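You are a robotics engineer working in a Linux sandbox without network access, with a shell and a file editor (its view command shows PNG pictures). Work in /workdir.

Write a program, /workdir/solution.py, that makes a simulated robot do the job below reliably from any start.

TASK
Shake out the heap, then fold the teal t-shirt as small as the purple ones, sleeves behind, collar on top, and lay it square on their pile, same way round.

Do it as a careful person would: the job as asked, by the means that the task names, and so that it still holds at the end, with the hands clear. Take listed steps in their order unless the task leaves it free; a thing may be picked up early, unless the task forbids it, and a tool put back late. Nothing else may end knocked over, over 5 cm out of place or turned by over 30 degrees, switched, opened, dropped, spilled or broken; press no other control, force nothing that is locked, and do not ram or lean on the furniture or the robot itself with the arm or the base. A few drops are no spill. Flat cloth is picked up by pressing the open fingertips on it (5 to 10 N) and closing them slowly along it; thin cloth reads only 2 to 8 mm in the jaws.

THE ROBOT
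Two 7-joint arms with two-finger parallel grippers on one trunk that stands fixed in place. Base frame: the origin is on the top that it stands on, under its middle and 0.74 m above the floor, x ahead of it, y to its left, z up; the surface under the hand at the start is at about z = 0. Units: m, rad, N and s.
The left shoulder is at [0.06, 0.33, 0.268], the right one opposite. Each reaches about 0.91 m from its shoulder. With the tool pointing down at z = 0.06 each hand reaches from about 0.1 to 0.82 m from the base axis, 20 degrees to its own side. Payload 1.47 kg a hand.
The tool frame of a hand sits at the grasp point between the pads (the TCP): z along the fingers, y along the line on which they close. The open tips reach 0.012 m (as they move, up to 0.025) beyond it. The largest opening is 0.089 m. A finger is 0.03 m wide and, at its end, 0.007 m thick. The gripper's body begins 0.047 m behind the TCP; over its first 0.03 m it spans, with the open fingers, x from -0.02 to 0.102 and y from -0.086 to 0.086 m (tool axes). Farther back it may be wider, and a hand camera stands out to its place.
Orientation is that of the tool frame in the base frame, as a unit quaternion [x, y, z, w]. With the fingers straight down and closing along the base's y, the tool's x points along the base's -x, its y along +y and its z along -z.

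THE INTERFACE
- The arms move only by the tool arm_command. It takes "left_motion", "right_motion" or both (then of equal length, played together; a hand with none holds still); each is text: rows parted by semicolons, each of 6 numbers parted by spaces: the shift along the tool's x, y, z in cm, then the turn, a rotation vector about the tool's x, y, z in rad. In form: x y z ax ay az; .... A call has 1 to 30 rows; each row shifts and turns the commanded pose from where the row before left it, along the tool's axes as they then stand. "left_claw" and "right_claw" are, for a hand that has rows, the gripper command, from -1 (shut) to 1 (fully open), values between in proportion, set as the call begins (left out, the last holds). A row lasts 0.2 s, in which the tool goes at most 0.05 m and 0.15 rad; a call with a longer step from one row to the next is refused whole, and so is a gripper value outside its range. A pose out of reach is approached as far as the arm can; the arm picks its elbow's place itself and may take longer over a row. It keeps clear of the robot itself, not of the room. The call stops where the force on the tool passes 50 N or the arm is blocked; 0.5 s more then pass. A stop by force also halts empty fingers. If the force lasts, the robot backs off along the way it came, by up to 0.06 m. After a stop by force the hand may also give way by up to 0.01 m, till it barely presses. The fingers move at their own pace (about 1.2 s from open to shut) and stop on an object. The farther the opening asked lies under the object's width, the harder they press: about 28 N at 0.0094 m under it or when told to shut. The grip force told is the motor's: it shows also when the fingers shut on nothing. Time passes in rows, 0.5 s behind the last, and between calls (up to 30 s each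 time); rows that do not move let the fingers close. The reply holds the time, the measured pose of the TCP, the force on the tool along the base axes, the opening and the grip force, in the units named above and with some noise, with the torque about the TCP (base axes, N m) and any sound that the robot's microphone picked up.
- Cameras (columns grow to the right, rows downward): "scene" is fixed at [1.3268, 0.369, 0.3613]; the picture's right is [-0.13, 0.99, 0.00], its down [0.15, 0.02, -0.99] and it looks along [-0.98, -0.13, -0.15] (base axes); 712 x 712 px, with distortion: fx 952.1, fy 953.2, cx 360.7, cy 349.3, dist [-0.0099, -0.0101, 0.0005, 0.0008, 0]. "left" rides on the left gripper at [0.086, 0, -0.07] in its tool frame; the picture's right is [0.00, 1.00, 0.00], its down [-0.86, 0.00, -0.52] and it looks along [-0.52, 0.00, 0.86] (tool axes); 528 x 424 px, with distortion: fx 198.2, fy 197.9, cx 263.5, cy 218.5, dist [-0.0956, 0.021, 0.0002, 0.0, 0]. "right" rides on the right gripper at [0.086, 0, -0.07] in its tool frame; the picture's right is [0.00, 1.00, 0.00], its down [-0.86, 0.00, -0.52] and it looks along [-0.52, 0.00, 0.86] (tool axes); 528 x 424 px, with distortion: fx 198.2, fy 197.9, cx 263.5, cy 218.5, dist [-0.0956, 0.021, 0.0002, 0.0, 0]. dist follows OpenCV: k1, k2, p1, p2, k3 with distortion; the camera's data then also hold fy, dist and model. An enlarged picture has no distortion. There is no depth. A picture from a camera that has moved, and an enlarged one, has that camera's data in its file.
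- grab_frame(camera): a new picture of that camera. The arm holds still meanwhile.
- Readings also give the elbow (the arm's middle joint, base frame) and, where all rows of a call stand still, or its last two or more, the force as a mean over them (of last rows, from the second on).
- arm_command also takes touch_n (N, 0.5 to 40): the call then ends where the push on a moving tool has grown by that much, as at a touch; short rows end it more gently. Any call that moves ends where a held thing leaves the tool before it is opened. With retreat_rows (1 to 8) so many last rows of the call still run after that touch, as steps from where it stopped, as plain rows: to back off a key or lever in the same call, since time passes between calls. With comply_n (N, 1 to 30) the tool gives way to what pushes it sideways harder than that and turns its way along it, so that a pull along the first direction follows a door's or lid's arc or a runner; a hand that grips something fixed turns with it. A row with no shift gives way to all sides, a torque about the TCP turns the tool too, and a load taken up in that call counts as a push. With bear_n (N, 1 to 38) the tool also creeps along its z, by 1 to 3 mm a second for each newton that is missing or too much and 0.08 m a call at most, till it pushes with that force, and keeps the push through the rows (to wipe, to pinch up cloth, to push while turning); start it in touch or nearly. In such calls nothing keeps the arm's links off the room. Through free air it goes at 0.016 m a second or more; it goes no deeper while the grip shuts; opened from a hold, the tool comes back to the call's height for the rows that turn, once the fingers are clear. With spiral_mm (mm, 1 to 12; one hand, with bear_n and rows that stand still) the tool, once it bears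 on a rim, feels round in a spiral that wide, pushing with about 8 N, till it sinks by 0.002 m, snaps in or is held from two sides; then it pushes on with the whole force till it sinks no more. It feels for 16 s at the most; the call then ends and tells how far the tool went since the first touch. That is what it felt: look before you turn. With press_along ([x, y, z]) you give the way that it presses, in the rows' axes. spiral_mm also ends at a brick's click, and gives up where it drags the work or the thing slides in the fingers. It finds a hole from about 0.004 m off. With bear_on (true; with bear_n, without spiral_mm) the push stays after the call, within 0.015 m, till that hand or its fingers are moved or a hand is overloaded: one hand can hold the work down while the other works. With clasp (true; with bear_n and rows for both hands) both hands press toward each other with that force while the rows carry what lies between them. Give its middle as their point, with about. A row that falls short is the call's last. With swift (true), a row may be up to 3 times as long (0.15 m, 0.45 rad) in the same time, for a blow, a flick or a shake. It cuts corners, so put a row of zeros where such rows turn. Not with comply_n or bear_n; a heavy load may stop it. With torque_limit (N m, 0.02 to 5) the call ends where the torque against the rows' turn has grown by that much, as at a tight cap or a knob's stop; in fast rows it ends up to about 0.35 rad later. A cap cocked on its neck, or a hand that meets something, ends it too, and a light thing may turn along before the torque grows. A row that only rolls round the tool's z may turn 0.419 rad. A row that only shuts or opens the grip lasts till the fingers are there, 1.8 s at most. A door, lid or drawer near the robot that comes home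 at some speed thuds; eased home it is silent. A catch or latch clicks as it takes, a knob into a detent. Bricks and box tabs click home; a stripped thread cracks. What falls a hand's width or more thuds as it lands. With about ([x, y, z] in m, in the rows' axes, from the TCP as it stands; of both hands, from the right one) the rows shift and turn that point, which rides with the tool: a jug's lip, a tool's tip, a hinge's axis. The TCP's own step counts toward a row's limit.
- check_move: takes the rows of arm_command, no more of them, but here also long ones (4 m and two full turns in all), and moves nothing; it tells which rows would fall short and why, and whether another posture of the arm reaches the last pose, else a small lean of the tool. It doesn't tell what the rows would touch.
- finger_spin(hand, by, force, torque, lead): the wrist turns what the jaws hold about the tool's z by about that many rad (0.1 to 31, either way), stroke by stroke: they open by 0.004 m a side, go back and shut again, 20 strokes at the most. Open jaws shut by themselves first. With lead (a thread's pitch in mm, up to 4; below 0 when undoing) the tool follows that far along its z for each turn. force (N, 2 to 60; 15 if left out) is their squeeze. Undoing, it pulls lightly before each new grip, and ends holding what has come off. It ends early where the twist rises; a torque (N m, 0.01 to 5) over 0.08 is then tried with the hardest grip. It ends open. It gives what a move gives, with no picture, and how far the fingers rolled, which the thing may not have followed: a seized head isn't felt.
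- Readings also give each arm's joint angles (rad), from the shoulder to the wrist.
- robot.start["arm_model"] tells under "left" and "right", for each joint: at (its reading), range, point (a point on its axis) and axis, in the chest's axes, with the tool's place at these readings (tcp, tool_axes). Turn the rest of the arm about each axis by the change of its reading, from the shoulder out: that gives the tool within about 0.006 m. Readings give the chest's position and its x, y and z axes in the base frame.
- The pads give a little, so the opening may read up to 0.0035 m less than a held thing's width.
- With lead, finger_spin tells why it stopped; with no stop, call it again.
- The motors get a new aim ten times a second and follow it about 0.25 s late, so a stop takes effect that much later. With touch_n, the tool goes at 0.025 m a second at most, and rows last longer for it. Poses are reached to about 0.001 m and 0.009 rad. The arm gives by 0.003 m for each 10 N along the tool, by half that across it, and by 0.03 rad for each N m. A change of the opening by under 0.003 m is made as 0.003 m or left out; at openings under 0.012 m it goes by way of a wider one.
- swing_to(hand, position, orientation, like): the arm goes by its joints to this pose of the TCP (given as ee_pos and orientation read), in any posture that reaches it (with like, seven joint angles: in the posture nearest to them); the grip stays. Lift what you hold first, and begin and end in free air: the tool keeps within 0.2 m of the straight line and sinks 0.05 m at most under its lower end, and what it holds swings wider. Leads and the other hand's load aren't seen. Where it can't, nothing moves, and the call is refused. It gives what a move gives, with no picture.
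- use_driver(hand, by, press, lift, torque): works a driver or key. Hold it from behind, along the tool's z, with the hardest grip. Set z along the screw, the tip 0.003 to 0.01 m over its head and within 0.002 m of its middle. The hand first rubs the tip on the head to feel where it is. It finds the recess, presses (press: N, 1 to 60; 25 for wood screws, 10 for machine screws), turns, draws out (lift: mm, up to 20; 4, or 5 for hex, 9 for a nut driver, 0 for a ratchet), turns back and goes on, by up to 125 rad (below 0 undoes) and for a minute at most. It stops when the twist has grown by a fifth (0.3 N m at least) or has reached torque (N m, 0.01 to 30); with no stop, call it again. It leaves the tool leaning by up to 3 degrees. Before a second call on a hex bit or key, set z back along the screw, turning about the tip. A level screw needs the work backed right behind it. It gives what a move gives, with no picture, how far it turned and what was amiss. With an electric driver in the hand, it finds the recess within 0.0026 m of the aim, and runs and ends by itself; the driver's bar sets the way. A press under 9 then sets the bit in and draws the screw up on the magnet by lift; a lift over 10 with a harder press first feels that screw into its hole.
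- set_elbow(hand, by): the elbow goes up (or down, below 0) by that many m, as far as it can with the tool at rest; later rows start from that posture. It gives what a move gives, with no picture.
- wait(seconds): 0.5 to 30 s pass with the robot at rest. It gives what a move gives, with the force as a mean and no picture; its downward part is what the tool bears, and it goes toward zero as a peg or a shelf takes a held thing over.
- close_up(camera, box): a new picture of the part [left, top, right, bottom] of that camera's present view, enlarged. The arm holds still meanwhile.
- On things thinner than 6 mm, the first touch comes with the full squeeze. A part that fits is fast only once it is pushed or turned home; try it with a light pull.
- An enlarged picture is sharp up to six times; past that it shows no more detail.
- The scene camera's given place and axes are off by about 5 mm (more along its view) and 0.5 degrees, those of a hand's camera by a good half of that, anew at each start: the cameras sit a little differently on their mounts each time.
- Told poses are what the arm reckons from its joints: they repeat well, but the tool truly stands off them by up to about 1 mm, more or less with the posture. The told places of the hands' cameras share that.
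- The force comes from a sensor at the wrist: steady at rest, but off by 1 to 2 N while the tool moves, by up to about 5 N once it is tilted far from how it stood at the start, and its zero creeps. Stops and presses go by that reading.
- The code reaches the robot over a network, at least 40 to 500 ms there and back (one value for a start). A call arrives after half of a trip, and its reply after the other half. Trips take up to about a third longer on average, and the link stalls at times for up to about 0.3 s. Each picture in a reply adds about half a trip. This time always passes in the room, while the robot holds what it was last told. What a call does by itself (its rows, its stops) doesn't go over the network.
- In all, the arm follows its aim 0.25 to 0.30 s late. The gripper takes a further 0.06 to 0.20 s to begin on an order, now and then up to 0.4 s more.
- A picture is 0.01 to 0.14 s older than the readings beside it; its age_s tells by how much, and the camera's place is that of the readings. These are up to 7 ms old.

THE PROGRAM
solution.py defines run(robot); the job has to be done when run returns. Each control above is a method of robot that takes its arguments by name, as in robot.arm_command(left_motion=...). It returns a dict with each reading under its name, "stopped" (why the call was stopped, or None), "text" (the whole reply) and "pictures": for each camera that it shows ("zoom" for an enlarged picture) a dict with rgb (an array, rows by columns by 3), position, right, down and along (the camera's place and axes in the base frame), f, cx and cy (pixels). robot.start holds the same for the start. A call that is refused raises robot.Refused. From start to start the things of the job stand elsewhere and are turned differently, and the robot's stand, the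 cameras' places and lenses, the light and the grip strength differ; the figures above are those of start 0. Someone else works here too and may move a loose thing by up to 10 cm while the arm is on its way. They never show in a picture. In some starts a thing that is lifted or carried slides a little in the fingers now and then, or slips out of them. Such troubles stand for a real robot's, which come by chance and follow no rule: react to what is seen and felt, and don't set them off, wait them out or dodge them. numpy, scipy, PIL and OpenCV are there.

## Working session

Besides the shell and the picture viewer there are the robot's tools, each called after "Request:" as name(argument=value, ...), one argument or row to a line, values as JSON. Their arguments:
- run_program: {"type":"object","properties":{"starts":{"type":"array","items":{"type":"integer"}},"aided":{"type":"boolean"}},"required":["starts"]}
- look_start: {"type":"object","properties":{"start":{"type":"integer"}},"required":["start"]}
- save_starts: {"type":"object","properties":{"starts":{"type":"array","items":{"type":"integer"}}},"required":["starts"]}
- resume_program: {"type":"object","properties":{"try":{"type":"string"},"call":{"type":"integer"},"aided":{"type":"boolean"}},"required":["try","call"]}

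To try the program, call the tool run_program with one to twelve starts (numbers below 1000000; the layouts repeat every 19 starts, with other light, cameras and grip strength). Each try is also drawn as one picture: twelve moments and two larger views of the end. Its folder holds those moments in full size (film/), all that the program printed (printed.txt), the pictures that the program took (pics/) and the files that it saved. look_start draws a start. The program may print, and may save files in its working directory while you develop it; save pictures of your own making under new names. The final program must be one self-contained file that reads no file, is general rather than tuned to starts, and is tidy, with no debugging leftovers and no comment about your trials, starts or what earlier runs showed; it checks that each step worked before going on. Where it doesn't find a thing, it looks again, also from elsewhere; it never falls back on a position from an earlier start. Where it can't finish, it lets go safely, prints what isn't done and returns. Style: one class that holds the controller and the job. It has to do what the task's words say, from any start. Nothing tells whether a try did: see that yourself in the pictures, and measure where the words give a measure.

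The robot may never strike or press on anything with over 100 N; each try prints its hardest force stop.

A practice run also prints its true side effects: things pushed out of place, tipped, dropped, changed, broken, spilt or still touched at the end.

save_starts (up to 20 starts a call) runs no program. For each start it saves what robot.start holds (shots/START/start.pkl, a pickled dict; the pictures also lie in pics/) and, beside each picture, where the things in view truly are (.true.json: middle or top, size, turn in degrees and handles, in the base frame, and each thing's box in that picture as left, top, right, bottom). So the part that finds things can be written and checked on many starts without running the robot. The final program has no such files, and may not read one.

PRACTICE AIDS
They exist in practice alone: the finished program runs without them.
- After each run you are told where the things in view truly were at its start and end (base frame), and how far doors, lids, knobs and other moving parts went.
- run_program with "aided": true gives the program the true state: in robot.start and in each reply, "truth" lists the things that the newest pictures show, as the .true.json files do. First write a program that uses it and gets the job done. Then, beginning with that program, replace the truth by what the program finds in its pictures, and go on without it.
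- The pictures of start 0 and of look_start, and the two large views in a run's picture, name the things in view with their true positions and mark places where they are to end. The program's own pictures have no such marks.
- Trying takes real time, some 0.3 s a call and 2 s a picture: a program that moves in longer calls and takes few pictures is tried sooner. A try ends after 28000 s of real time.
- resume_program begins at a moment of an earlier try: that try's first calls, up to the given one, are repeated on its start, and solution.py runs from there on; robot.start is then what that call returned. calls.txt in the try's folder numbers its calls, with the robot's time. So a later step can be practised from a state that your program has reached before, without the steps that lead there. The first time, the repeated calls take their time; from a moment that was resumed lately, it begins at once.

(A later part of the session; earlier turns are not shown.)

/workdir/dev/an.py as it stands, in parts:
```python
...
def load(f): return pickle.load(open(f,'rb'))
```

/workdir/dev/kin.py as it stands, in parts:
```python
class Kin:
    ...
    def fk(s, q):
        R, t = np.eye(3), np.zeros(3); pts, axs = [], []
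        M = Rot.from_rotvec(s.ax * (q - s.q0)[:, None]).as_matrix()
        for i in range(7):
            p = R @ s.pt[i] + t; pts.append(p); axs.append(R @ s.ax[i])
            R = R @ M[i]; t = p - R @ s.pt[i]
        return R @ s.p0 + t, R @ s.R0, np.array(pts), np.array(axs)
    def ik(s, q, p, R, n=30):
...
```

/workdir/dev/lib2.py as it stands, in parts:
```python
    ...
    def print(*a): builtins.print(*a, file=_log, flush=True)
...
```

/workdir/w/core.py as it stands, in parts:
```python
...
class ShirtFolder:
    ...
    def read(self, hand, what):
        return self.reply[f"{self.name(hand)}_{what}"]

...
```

View /workdir/tmp/a.jpg

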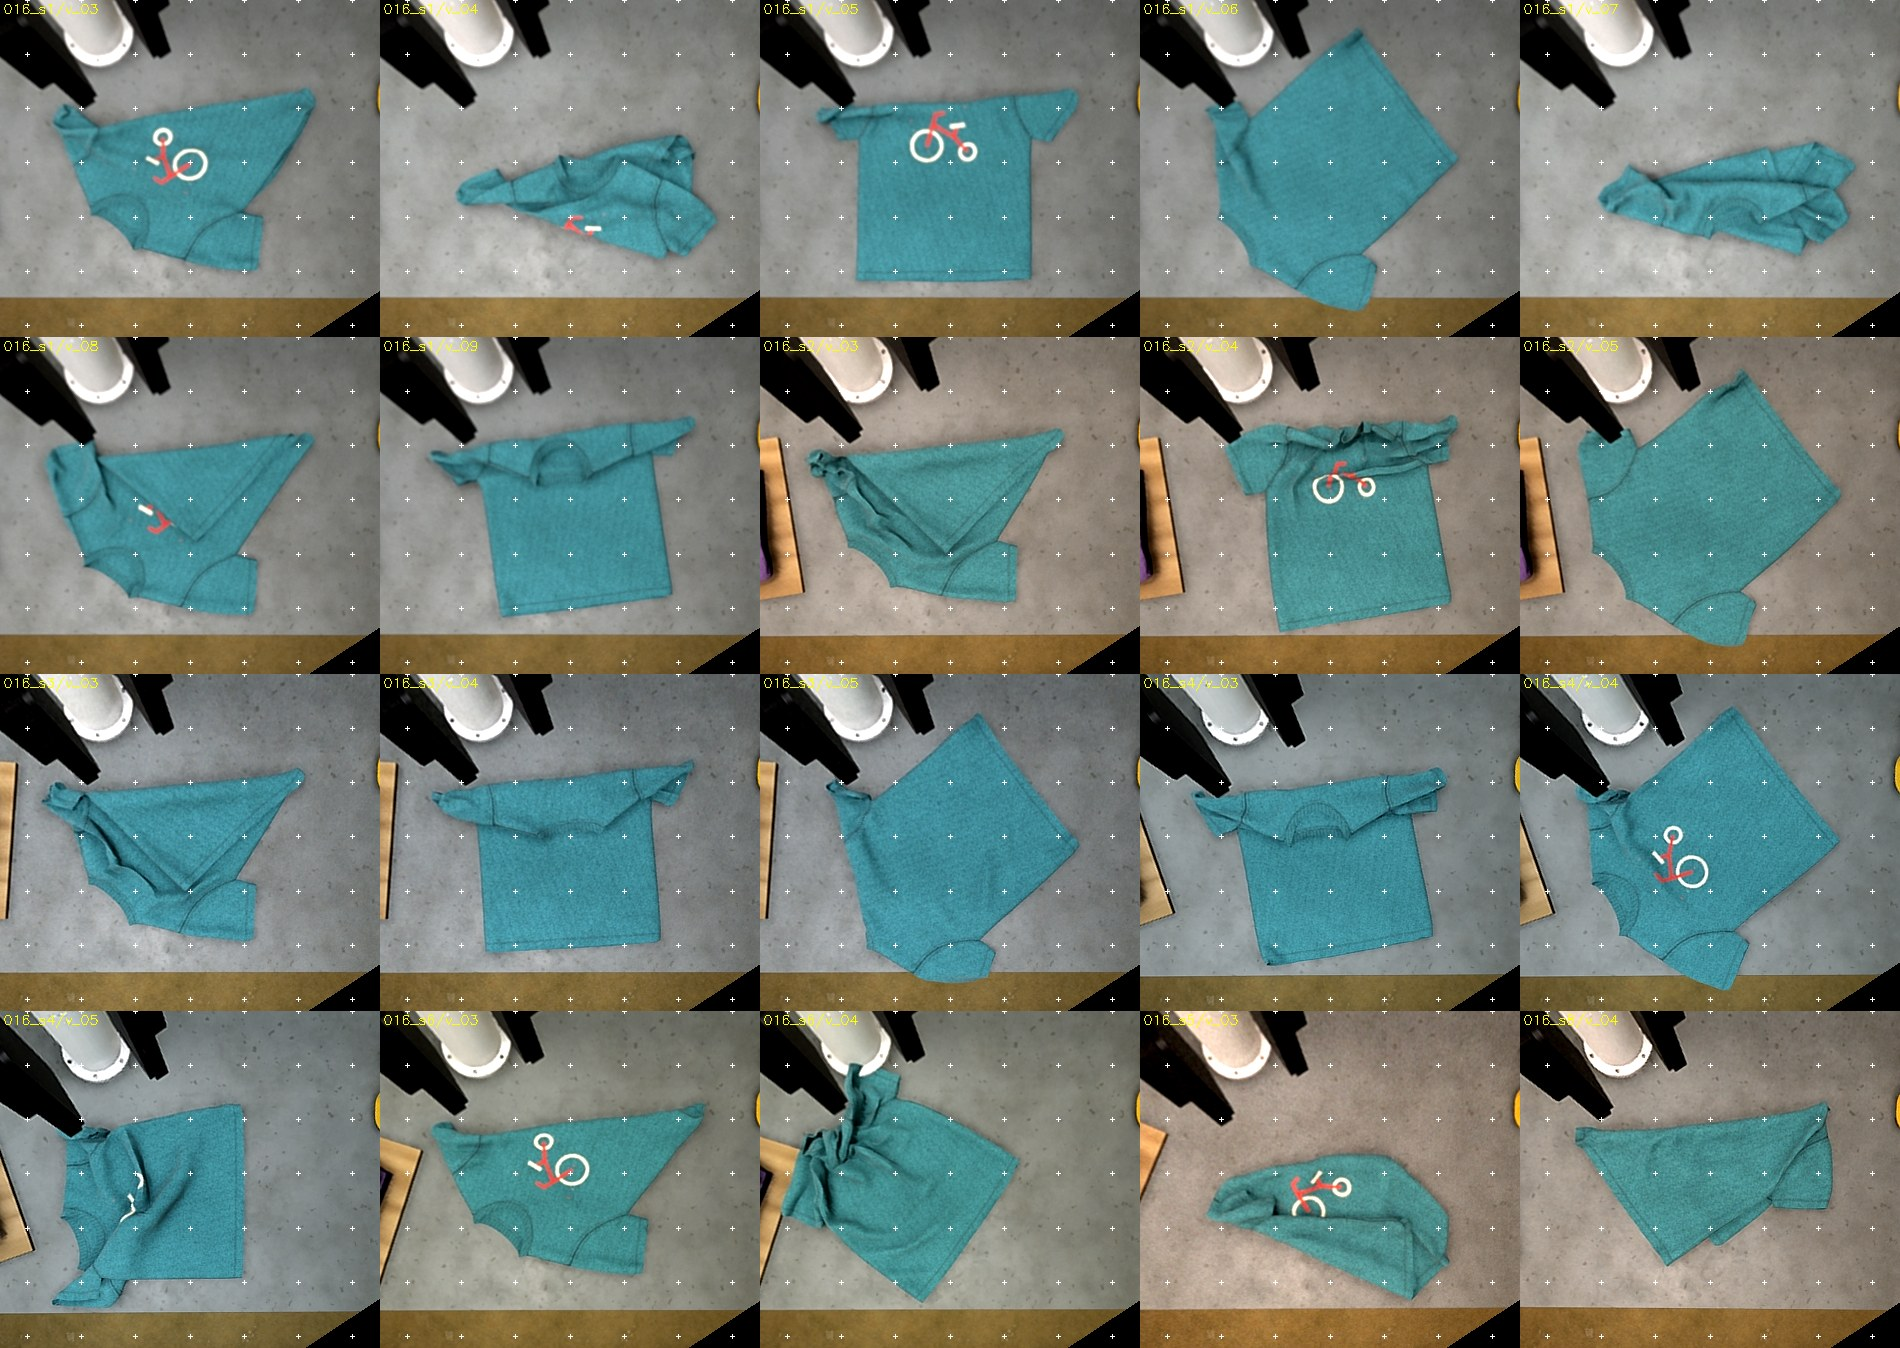

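```bash
cd /workdir; for s in 0 2 3 5; do echo == $s; grep -B7 -A1 -m1 STOPPED runs/016_start$s/log.txt | cut -c1-170; done; echo == 8;  grep -B6 -A3 -m1 "spread failed" runs/016_start8/log.txt | cut -c1-170; echo == 4;  grep -B6 -A3 -m1 "REFUSED" runs/016_start4/log.txt | cut -c1-170
```

```text
== 0
  #32 t=66.8/373 arm r p=[0.481 0.151 0.515] F=[-0.6  0.5 -0.6] w=0.0039 e=[ 0.13 -0.28  0.55] q=[ 0.3  0.1  0.6  1.4 -0.1  0.9 -0.3]
  #33 t=69.4/410 arm l p=[0.479 0.448 0.519] F=[-0.1 -0.3 -0.4] w=0.0015 e=[0.1  0.34 0.56] q=[ 0.  -0.  -0.3  1.2 -0.   1.8 -1.3]
  #33 t=69.4/410 arm r p=[0.476 0.153 0.518] F=[-0.2  0.7 -0.4] w=0.0039 e=[ 0.13 -0.28  0.55] q=[ 0.3  0.1  0.6  1.4 -0.1  0.9 -0.2]
  #34 t=72.2/437 arm l p=[0.645 0.571 0.11 ] F=[ 0.1 -0.2 -0.5] w=0.0015 e=[0.28 0.38 0.46] q=[-0.2  0.7 -0.3  1.4  0.2  1.1 -1.5]
  #34 t=72.2/437 arm r p=[0.644 0.271 0.109] F=[-0.5  0.2 -0.5] w=0.0039 e=[ 0.28 -0.15  0.36] q=[ 0.6  1.1  0.2  1.1 -0.6  0.1  0. ]
  #35 t=76.4/496 arm l p=[0.097 0.567 0.037] F=[5.9 6.8 3.4] w=0.0015 e=[-0.05  0.32  0.54] q=[-0.5 -0.4 -1.   2.9 -0.6  0.7 -1.5]
  #35 t=76.4/496 arm r p=[0.216 0.292 0.036] F=[-0.5 -0.1  0.3] w=0.0036 e=[ 0.18 -0.11  0.43] q=[ 1.   0.9  0.5  1.5 -0.5  0.9 -0. ]
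  STOPPED stopped in row 15 (left hand): the force on the tool passed its limit at 50 N (the readings are from after the stop); the commanded pose is now the measured one
! spread failed: stopped in row 15 (left hand): the force on the tool passed its limit at 50 N (the readings are from after the stop); the commanded pose is now the measu
== 2
  #52 t=115.8/575 swi l p=[0.321 0.5   0.45 ] F=[ 0.  -0.5  0.3] w=0.0252 e=[-0.05  0.26  0.54] q=[-0.6 -0.6 -0.   2.  -0.   1.6  0. ]
  #53 PIC v_05 left {'own_corners': [[0.071, 0.562, 0.013], [0.297, 0.739, 0.002], [0.58, 0.538, -0.017], [0.188, 0.274, 0.009]], 'neck': [0.434, 0.321, 0.002], 'top_z': 
= fit_flat Fit(O=(0.184,0.655) th=-52 n=0 off=1.000 sc=0.947)
> fold_side [plan Fit(O=(0.184,0.655) th=-52 n=0 off=1.000 sc=0.947) -1 {1:0.290 0:0.020} {1:-1.745 0:0}] 
> pinch [{1:[(0.175,0.281,0.033 y-52 l0@0) (0.791,0.612)] 0:[(0.080,0.549,0.033 y114 l14@-66) (0.791,0.612)]}] 
  #54 t=120.6/580 arm l p=[0.191 0.525 0.265] F=[-0.4  0.1 -0.6] w=0.0364 e=[-0.18  0.5   0.32] q=[ 0.5 -1.5 -0.8  2.4 -0.7  2.   1.4]
  #54 t=120.6/580 arm r p=[0.28  0.104 0.224] F=[-0.6  0.1  0. ] w=0.0352 e=[ 0.1  -0.27  0.56] q=[ 0.6  0.1  0.5  2.  -0.   1.1  1.3]
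  STOPPED stopped in row 5 (left hand): the arm was blocked (upper arm on something outside); the commanded pose is now the measured one
! pinch failed: stopped in row 5 (left hand): the arm was blocked (upper arm on something outside); the commanded pose is now the measured one
== 3
= fit_flat Fit(O=(0.200,0.649) th=-51 n=0 off=1.000 sc=0.882)
> open_further [plan] 
= fit_creased Fit(O=(0.201,0.646) th=-51 n=-25 off=0.161 sc=0.948)
> spread [{1:[(0.198,0.286) (0.909,0.417)] 0:[(0.075,0.551) (0.993,-0.116)]} 0.300 (0.205,0.285) 1.990] 
> pinch [{1:[(0.198,0.286,0.033 y115 l0@0) (0.909,0.417)] 0:[(0.075,0.551,0.033 y83 l11@-97) (0.993,-0.116)]}] 
  #54 t=138.5/614 arm l p=[0.187 0.54  0.271] F=[-0.4  0.1  0.1] w=0.0360 e=[-0.18  0.36  0.45] q=[-0.  -1.  -0.7  2.5 -0.4  1.6  0.6]
  #54 t=138.5/614 arm r p=[0.288 0.121 0.215] F=[-0.2  0.1  0.2] w=0.0356 e=[ 0.12 -0.26  0.55] q=[ 0.7  0.2  0.5  1.9 -0.1  1.1 -0.2]
  STOPPED stopped in row 5 (left hand): the arm was blocked (forearm on something outside); the commanded pose is now the measured one
! pinch failed: stopped in row 5 (left hand): the arm was blocked (forearm on something outside); the commanded pose is now the measured one
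== 5
  #32 t=72.8/343 arm r p=[0.646 0.271 0.116] F=[-0.4  4.2  1.3] w=0.0029 e=[ 0.27 -0.14  0.36] q=[ 0.7  1.1  0.1  1.1 -0.3  0.1  1.4]
  #33 t=77.4/384 arm l p=[0.082 0.555 0.035] F=[ 2.1 -3.8 -0.2] w=0.0024 e=[0.1  0.3  0.56] q=[-1.9 -0.3  0.5  3.   0.3  0.6  0.1]
  #33 t=77.4/384 arm r p=[0.204 0.284 0.036] F=[-1.5  4.1  0.6] w=0.0029 e=[ 0.15 -0.1   0.44] q=[ 1.1  0.8  0.3  1.5 -0.2  0.9  1.5]
  #34 t=79.6/401 arm l p=[0.082 0.555 0.035] F=[-0.4  0.3  0. ] w=0.0253 e=[0.1  0.3  0.56] q=[-1.9 -0.3  0.5  3.   0.3  0.6  0.1]
  #34 t=79.6/401 arm r p=[0.204 0.284 0.037] F=[ 0.1 -0.2  0.4] w=0.0248 e=[ 0.15 -0.1   0.44] q=[ 1.1  0.8  0.3  1.5 -0.2  0.9  1.5]
  #35 t=80.9/411 arm l p=[0.075 0.573 0.043] F=[-0.4  0.1 -0.7] w=0.0256 e=[0.1  0.3  0.56] q=[-1.9 -0.3  0.5  2.9  0.2  0.7  0.1]
  #35 t=80.9/411 arm r p=[0.214 0.271 0.046] F=[0.6 1.1 3.7] w=0.0248 e=[ 0.15 -0.11  0.45] q=[ 1.1  0.7  0.3  1.6 -0.2  0.9  1.5]
  STOPPED stopped in row 3 (left hand): the arm was blocked (arm near the other arm); the commanded pose is now the measured one
! spread failed: stopped in row 3 (left hand): the arm was blocked (arm near the other arm); the commanded pose is now the measured one
== 8
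  #70 t=153.1/719 arm l p=[0.083 0.56  0.034] F=[ 0.1 -0.1  0.2] w=0.0024 e=[0.1  0.3  0.56] q=[-2.  -0.3  0.6  2.9  0.3  0.6  0.8]
  #70 t=153.1/719 arm r p=[0.209 0.283 0.033] F=[-1.3  0.1  3.7] w=0.0024 e=[ 0.18 -0.11  0.43] q=[ 1.   0.8  0.5  1.5 -0.5  0.9  0.3]
  #71 t=155.2/728 arm l p=[0.082 0.56  0.035] F=[0.1 0.1 0. ] w=0.0255 e=[0.1  0.3  0.56] q=[-2.  -0.3  0.6  2.9  0.3  0.6  0.8]
  #71 t=155.2/728 arm r p=[0.209 0.283 0.033] F=[-0.7 -0.1  3.6] w=0.0255 e=[ 0.18 -0.11  0.43] q=[ 1.   0.8  0.5  1.5 -0.4  0.9  0.2]
  #72 t=156.3/732 arm l p=[0.075 0.58  0.062] F=[ 0.2  0.1 -0.1] w=0.0255 e=[0.11 0.29 0.56] q=[-2.  -0.3  0.6  2.9  0.3  0.8  0.8]
  #72 t=156.3/732 arm r p=[0.217 0.263 0.066] F=[-0.1  0.8 -0.5] w=0.0252 e=[ 0.18 -0.13  0.46] q=[ 0.9  0.7  0.5  1.6 -0.4  0.9  0.2]
! spread failed: the right hand did not get there
! open_further failed: the right hand did not get there
> recover [] 
  #73 t=157.8/734 arm l p=[0.075 0.58  0.062] F=[0.  0.1 0. ] w=0.0297 e=[0.11 0.29 0.56] q=[-2.  -0.3  0.6  2.9  0.3  0.8  0.8]
== 4
  #42 t=96.2/469 arm l p=[0.543 0.549 0.033] F=[ 0.   0.  -0.1] w=0.0364 e=[0.22 0.42 0.5 ] q=[-0.6  0.5  0.1  2.  -0.1  0.7  1.8]
  #43 t=97.5/474 arm l p=[0.544 0.549 0.027] F=[-0.8 -0.3  5. ] w=0.0368 e=[0.22 0.42 0.5 ] q=[-0.6  0.5  0.1  2.  -0.1  0.7  1.8]
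  #44 t=99.3/485 arm l p=[0.531 0.541 0.027] F=[0.7 0.6 5.4] w=0.0024 e=[0.21 0.42 0.51] q=[-0.6  0.5  0.1  2.1 -0.1  0.6  1.8]
  #45 t=103.2/508 arm l p=[0.513 0.289 0.033] F=[-0.5 -0.1  0.5] w=0.0024 e=[0.2  0.36 0.53] q=[-0.4  0.3  0.5  2.3 -0.3  0.6  1.1]
  #46 t=104.6/515 arm l p=[0.513 0.289 0.033] F=[ 0.  -0.2  0.2] w=0.0244 e=[0.2  0.36 0.53] q=[-0.4  0.3  0.5  2.3 -0.3  0.6  1.1]
  #47 t=106.0/523 arm l p=[0.527 0.275 0.122] F=[-0.2 -0.7 -0.7] w=0.0244 e=[0.16 0.34 0.55] q=[-0.4  0.2  0.5  2.2 -0.1  0.8  1. ]
  REFUSED swing_to it found no way there; nothing moved
! turn_over failed: it found no way there; nothing moved
> recover [] 
  #48 t=107.8/525 arm l p=[0.528 0.275 0.16 ] F=[ 0.  -0.3  0. ] w=0.0295 e=[0.14 0.34 0.56] q=[-0.4  0.1  0.5  2.1 -0.1  0.9  1. ]
```

```bash
cd /workdir; cat > tmp/k.py <<'EOF'
import pickle, numpy as np
from scipy.spatial.transform import Rotation as Rot
exec(open('/workdir/dev/kin.py').read())
st=pickle.load(open('shots/0/start.pkl','rb')); k=Kin(st,'left'); print(np.round(k.lim,2).tolist())
np.set_printoptions(precision=2,suppress=True)
print(k.fk(np.zeros(7))[2], k.fk(np.zeros(7))[0])
for z in (0.03,0.12,0.2,0.3,0.4,0.52):
    row=[]
    for r in (0.2,0.24,0.28,0.32,0.36,0.4):
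        R=Rot.from_euler('xz',[np.pi,0]).as_matrix()
        q,e=k.ik([0,-0.3,0,2.3,0,1.0,0],np.array([0.06+r,0.33,z]),R,100); p=k.fk(q)[2]
        row.append('e%5.2f q2%5.2f q4%5.2f q6%5.2f%s'%(p[3][0]-0.06,q[1],q[3],q[5],'!' if e>0.002 else ' '))
    print(z,' | '.join(row))
EOF
python3 tmp/k.py; grep -B12 -m1 STOPPED runs/016_start0/log.txt | head -3 | cut -c1-200; sed -n '35,36p' runs/016_start0/calls.txt | cut -c1-300
```

```text
[[-3.05, 3.05], [-2.02, 2.06], [-3.05, 3.05], [-0.05, 3.16], [-3.05, 3.05], [-1.66, 3.11], [-3.05, 3.05]]
[[ 0.06  0.33  0.27]
 [ 0.06  0.33  0.27]
 [ 0.06  0.33  0.56]
 [ 0.11  0.33  0.56]
 [ 0.03  0.33  0.9 ]
 [ 0.03  0.33  0.9 ]
 [-0.04  0.33  1.  ]] [-0.04  0.33  1.15]
0.03 e-0.10 q2-0.52 q4 3.16 q6 0.46! | e-0.04 q2-0.31 q4 3.06 q6 0.40  | e 0.00 q2-0.16 q4 2.92 q6 0.38  | e 0.04 q2-0.04 q4 2.79 q6 0.40  | e 0.07 q2 0.07 q4 2.65 q6 0.43  | e 0.10 q2 0.17 q4 2.51 q6 0.47 
0.12 e-0.21 q2-0.95 q4 3.08 q6 1.02  | e-0.15 q2-0.70 q4 2.96 q6 0.88  | e-0.10 q2-0.50 q4 2.85 q6 0.80  | e-0.05 q2-0.34 q4 2.72 q6 0.76  | e-0.01 q2-0.20 q4 2.59 q6 0.75  | e 0.03 q2-0.07 q4 2.45 q6 0.75 
0.2 e-0.23 q2-1.04 q4 2.88 q6 1.31  | e-0.18 q2-0.84 q4 2.79 q6 1.19  | e-0.14 q2-0.65 q4 2.69 q6 1.10  | e-0.09 q2-0.49 q4 2.58 q6 1.05  | e-0.05 q2-0.34 q4 2.47 q6 1.02  | e-0.01 q2-0.20 q4 2.34 q6 1.00 
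0.3 e-0.22 q2-1.00 q4 2.57 q6 1.57  | e-0.18 q2-0.84 q4 2.51 q6 1.48  | e-0.15 q2-0.69 q4 2.43 q6 1.40  | e-0.11 q2-0.55 q4 2.34 q6 1.35  | e-0.07 q2-0.40 q4 2.23 q6 1.32  | e-0.03 q2-0.27 q4 2.11 q6 1.30 
0.4 e-0.19 q2-0.88 q4 2.23 q6 1.80  | e-0.16 q2-0.75 q4 2.17 q6 1.73  | e-0.13 q2-0.63 q4 2.10 q6 1.67  | e-0.09 q2-0.50 q4 2.01 q6 1.63  | e-0.06 q2-0.37 q4 1.91 q6 1.60  | e-0.02 q2-0.24 q4 1.79 q6 1.58 
0.52 e-0.14 q2-0.66 q4 1.72 q6 2.08  | e-0.11 q2-0.55 q4 1.66 q6 2.03  | e-0.08 q2-0.44 q4 1.58 q6 1.99  | e-0.04 q2-0.32 q4 1.49 q6 1.97  | e-0.00 q2-0.19 q4 1.37 q6 1.96  | e 0.04 q2-0.05 q4 1.22 q6 1.97 
  #30 t=61.6/304 arm l p=[0.498 0.291 0.027] F=[-0.8 -0.1  3.9] w=0.0360 e=[0.19 0.31 0.54] q=[ 0.2  0.3 -0.1  2.4  0.1  0.5 -2.3]
  #30 t=61.6/304 arm r p=[0.224 0.247 0.03 ] F=[-0.4  0.   5. ] w=0.0363 e=[ 0.17 -0.13  0.46] q=[ 1.   0.7  0.4  1.7 -0.4  0.8  1.7]
  #31 t=63.2/317 arm l p=[0.487 0.304 0.027] F=[ 0.9 -1.2  4.9] w=0.0015 e=[0.18 0.32 0.54] q=[ 0.2  0.2 -0.1  2.4  0.1  0.5 -2.4]
35 76.4 s arm_command
36 78.5 s arm_command
```

View /workdir/runs/016_start0/film.png

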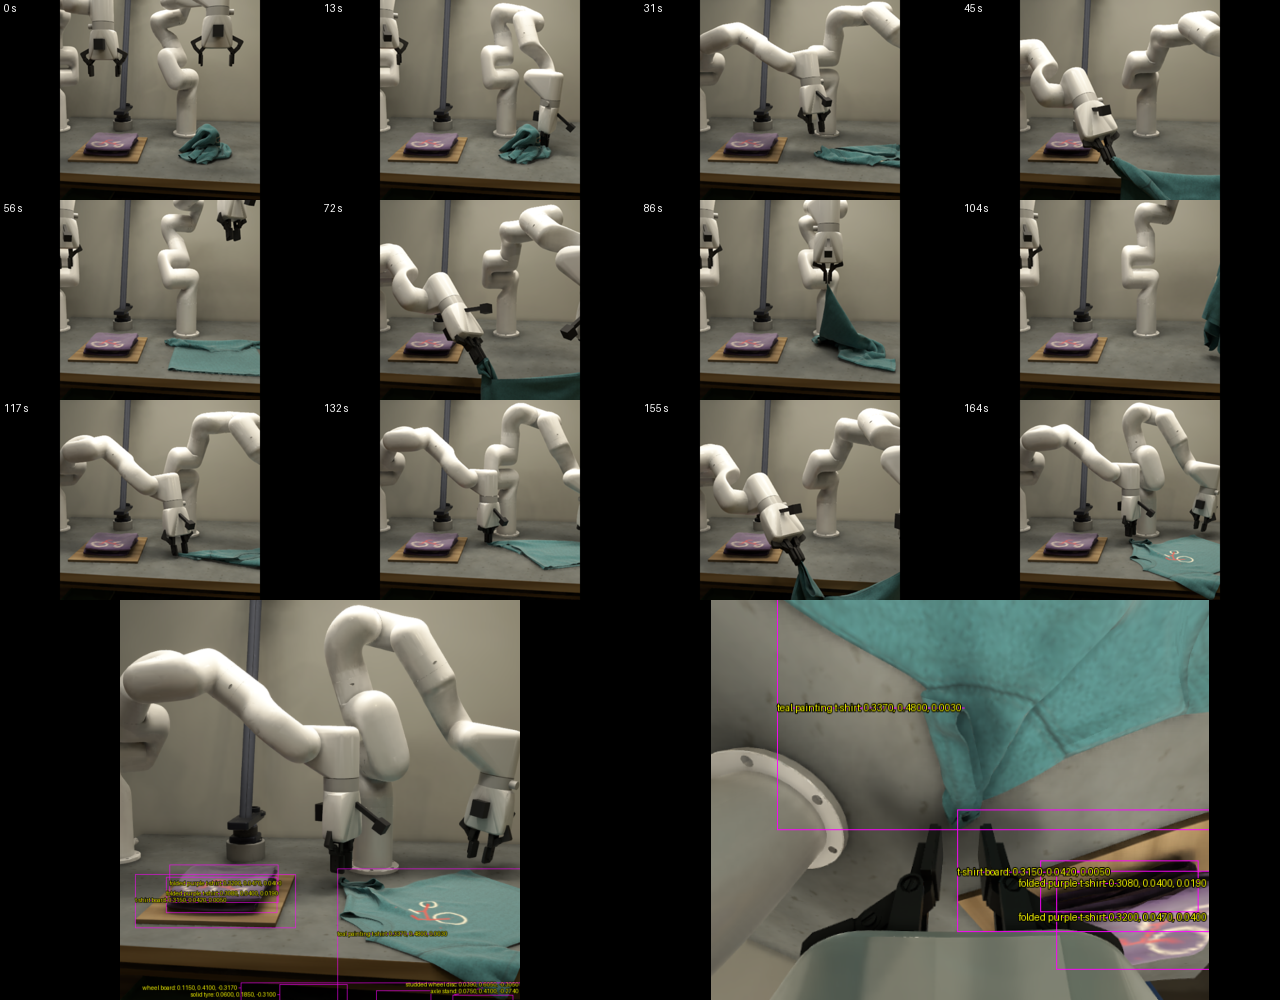

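```bash
cd /workdir; python3 - <<'EOF'
import json,numpy as np
for s in range(19):
    t=json.load(open(f'shots/{s}/pics/000_scene.true.json'))['things']
    p=[o for o in t if 'purple' in o['name']]
    if not p: print(s,'none'); continue
    o=max(p,key=lambda o:o['middle'][2]); c=complex(*o['middle'][:2]); a=[v for k,v in o.items() if 'turn' in k or 'yaw' in k][0]
    w=np.exp(1j*np.radians(a-90)); L=c-0.115*w+0.085j*w; R=c-0.115*w-0.085j*w
    print(s,np.round(c,3),a,'L',np.round(L,3),'r %.3f'%abs(L-(0.06+0.33j)),'R r %.3f'%abs(R-(0.06-0.33j)))
print(o)
EOF
```

```text
Traceback (most recent call last):
  File "<stdin>", line 6, in <module>
  File "<stdin>", line 6, in <lambda>
KeyError: 'middle'
```

```bash
cd /workdir; python3 - <<'EOF'
import json,numpy as np
t=json.load(open(f'shots/0/pics/000_scene.true.json'))['things']
for o in t[:3]: print(o)
for s in range(19):
    t=json.load(open(f'shots/{s}/pics/000_scene.true.json'))['things']
    p=[o for o in t if 'purple' in o['name']]
    if not p: print(s,'none'); continue
    key=[k for k in p[0] if k in('center','centre','position','pos')][0]
    o=max(p,key=lambda o:o[key][2]); c=complex(*o[key][:2]); a=[v for k,v in o.items() if 'turn' in k or 'yaw' in k][0]
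    w=np.exp(1j*np.radians(a-90)); L=c-0.115*w+0.085j*w; R=c-0.115*w-0.085j*w
    print(s,np.round(c,3),a,'L',np.round(L,3),'r %.3f'%abs(L-(0.06+0.33j)),'R r %.3f'%abs(R-(0.06-0.33j)))
EOF
```

```text
{'name': 'teal painting t-shirt', 'centre': [0.326, 0.416, 0.032], 'corners': [[0.431, 0.378, 0.002], [0.315, 0.511, 0.009], [0.221, 0.42, 0.009], [0.314, 0.309, 0.006]], 'top_z': 0.12, 'own_corners': [[0.259, 0.417, 0.002], [0.313, 0.42, 0.001], [0.369, 0.322, 0.001], [0.268, 0.497, 0.001]], 'lies_open': 0.21, 'neck': [0.421, 0.394, 0.002], 'box': [420, 440, 612, 585]}
{'name': 'folded purple t-shirt', 'centre': [0.32, 0.047, 0.04], 'size': [0.189, 0.229, 0.021], 'yaw': 95.0, 'tilt': 0, 'foot_top_z': [0.03, 0.051], 'box': [88, 471, 281, 538]}
{'name': 'folded purple t-shirt', 'centre': [0.308, 0.04, 0.019], 'size': [0.189, 0.229, 0.021], 'yaw': 92.0, 'tilt': 0, 'foot_top_z': [0.007, 0.031], 'box': [82, 493, 279, 556]}
0 (0.32+0.047j) 95.0 L (0.198+0.122j) r 0.250 R r 0.321
1 (0.316-0.002j) 99.0 L (0.189+0.064j) r 0.296 R r 0.274
2 (0.353+0.086j) 100.0 L (0.225+0.15j) r 0.244 R r 0.368
3 (0.305+0.047j) 87.0 L (0.195+0.138j) r 0.235 R r 0.324
4 (0.342+0.052j) 110.0 L (0.205+0.093j) r 0.278 R r 0.332
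5 (0.314+0.029j) 68.0 L (0.239+0.151j) r 0.253 R r 0.343
6 (0.363+0.068j) 73.0 L (0.278+0.183j) r 0.263 R r 0.389
7 (0.266-0.035j) 127.0 L (0.123-0.036j) r 0.372 R r 0.229
8 (0.34+0.01j) 96.0 L (0.217+0.083j) r 0.293 R r 0.300
9 (0.351+0.041j) 104.0 L (0.219+0.096j) r 0.283 R r 0.329
10 (0.291+0.004j) 63.0 L (0.227+0.132j) r 0.259 R r 0.323
11 (0.329+0.006j) 97.0 L (0.204+0.076j) r 0.292 R r 0.289
12 (0.365+0.034j) 81.0 L (0.265+0.136j) r 0.282 R r 0.347
13 (0.347+0.094j) 110.0 L (0.21+0.135j) r 0.246 R r 0.369
14 (0.33+0.035j) 110.0 L (0.193+0.076j) r 0.287 R r 0.311
15 (0.382+0.004j) 83.0 L (0.278+0.102j) r 0.315 R r 0.329
16 (0.304-0.042j) 80.0 L (0.206+0.062j) r 0.305 R r 0.252
17 (0.209+0.077j) -87.0 L (0.328-0.002j) r 0.427 R r 0.561
18 (0.345-0.018j) 118.0 L (0.204+0.003j) r 0.357 R r 0.289
```

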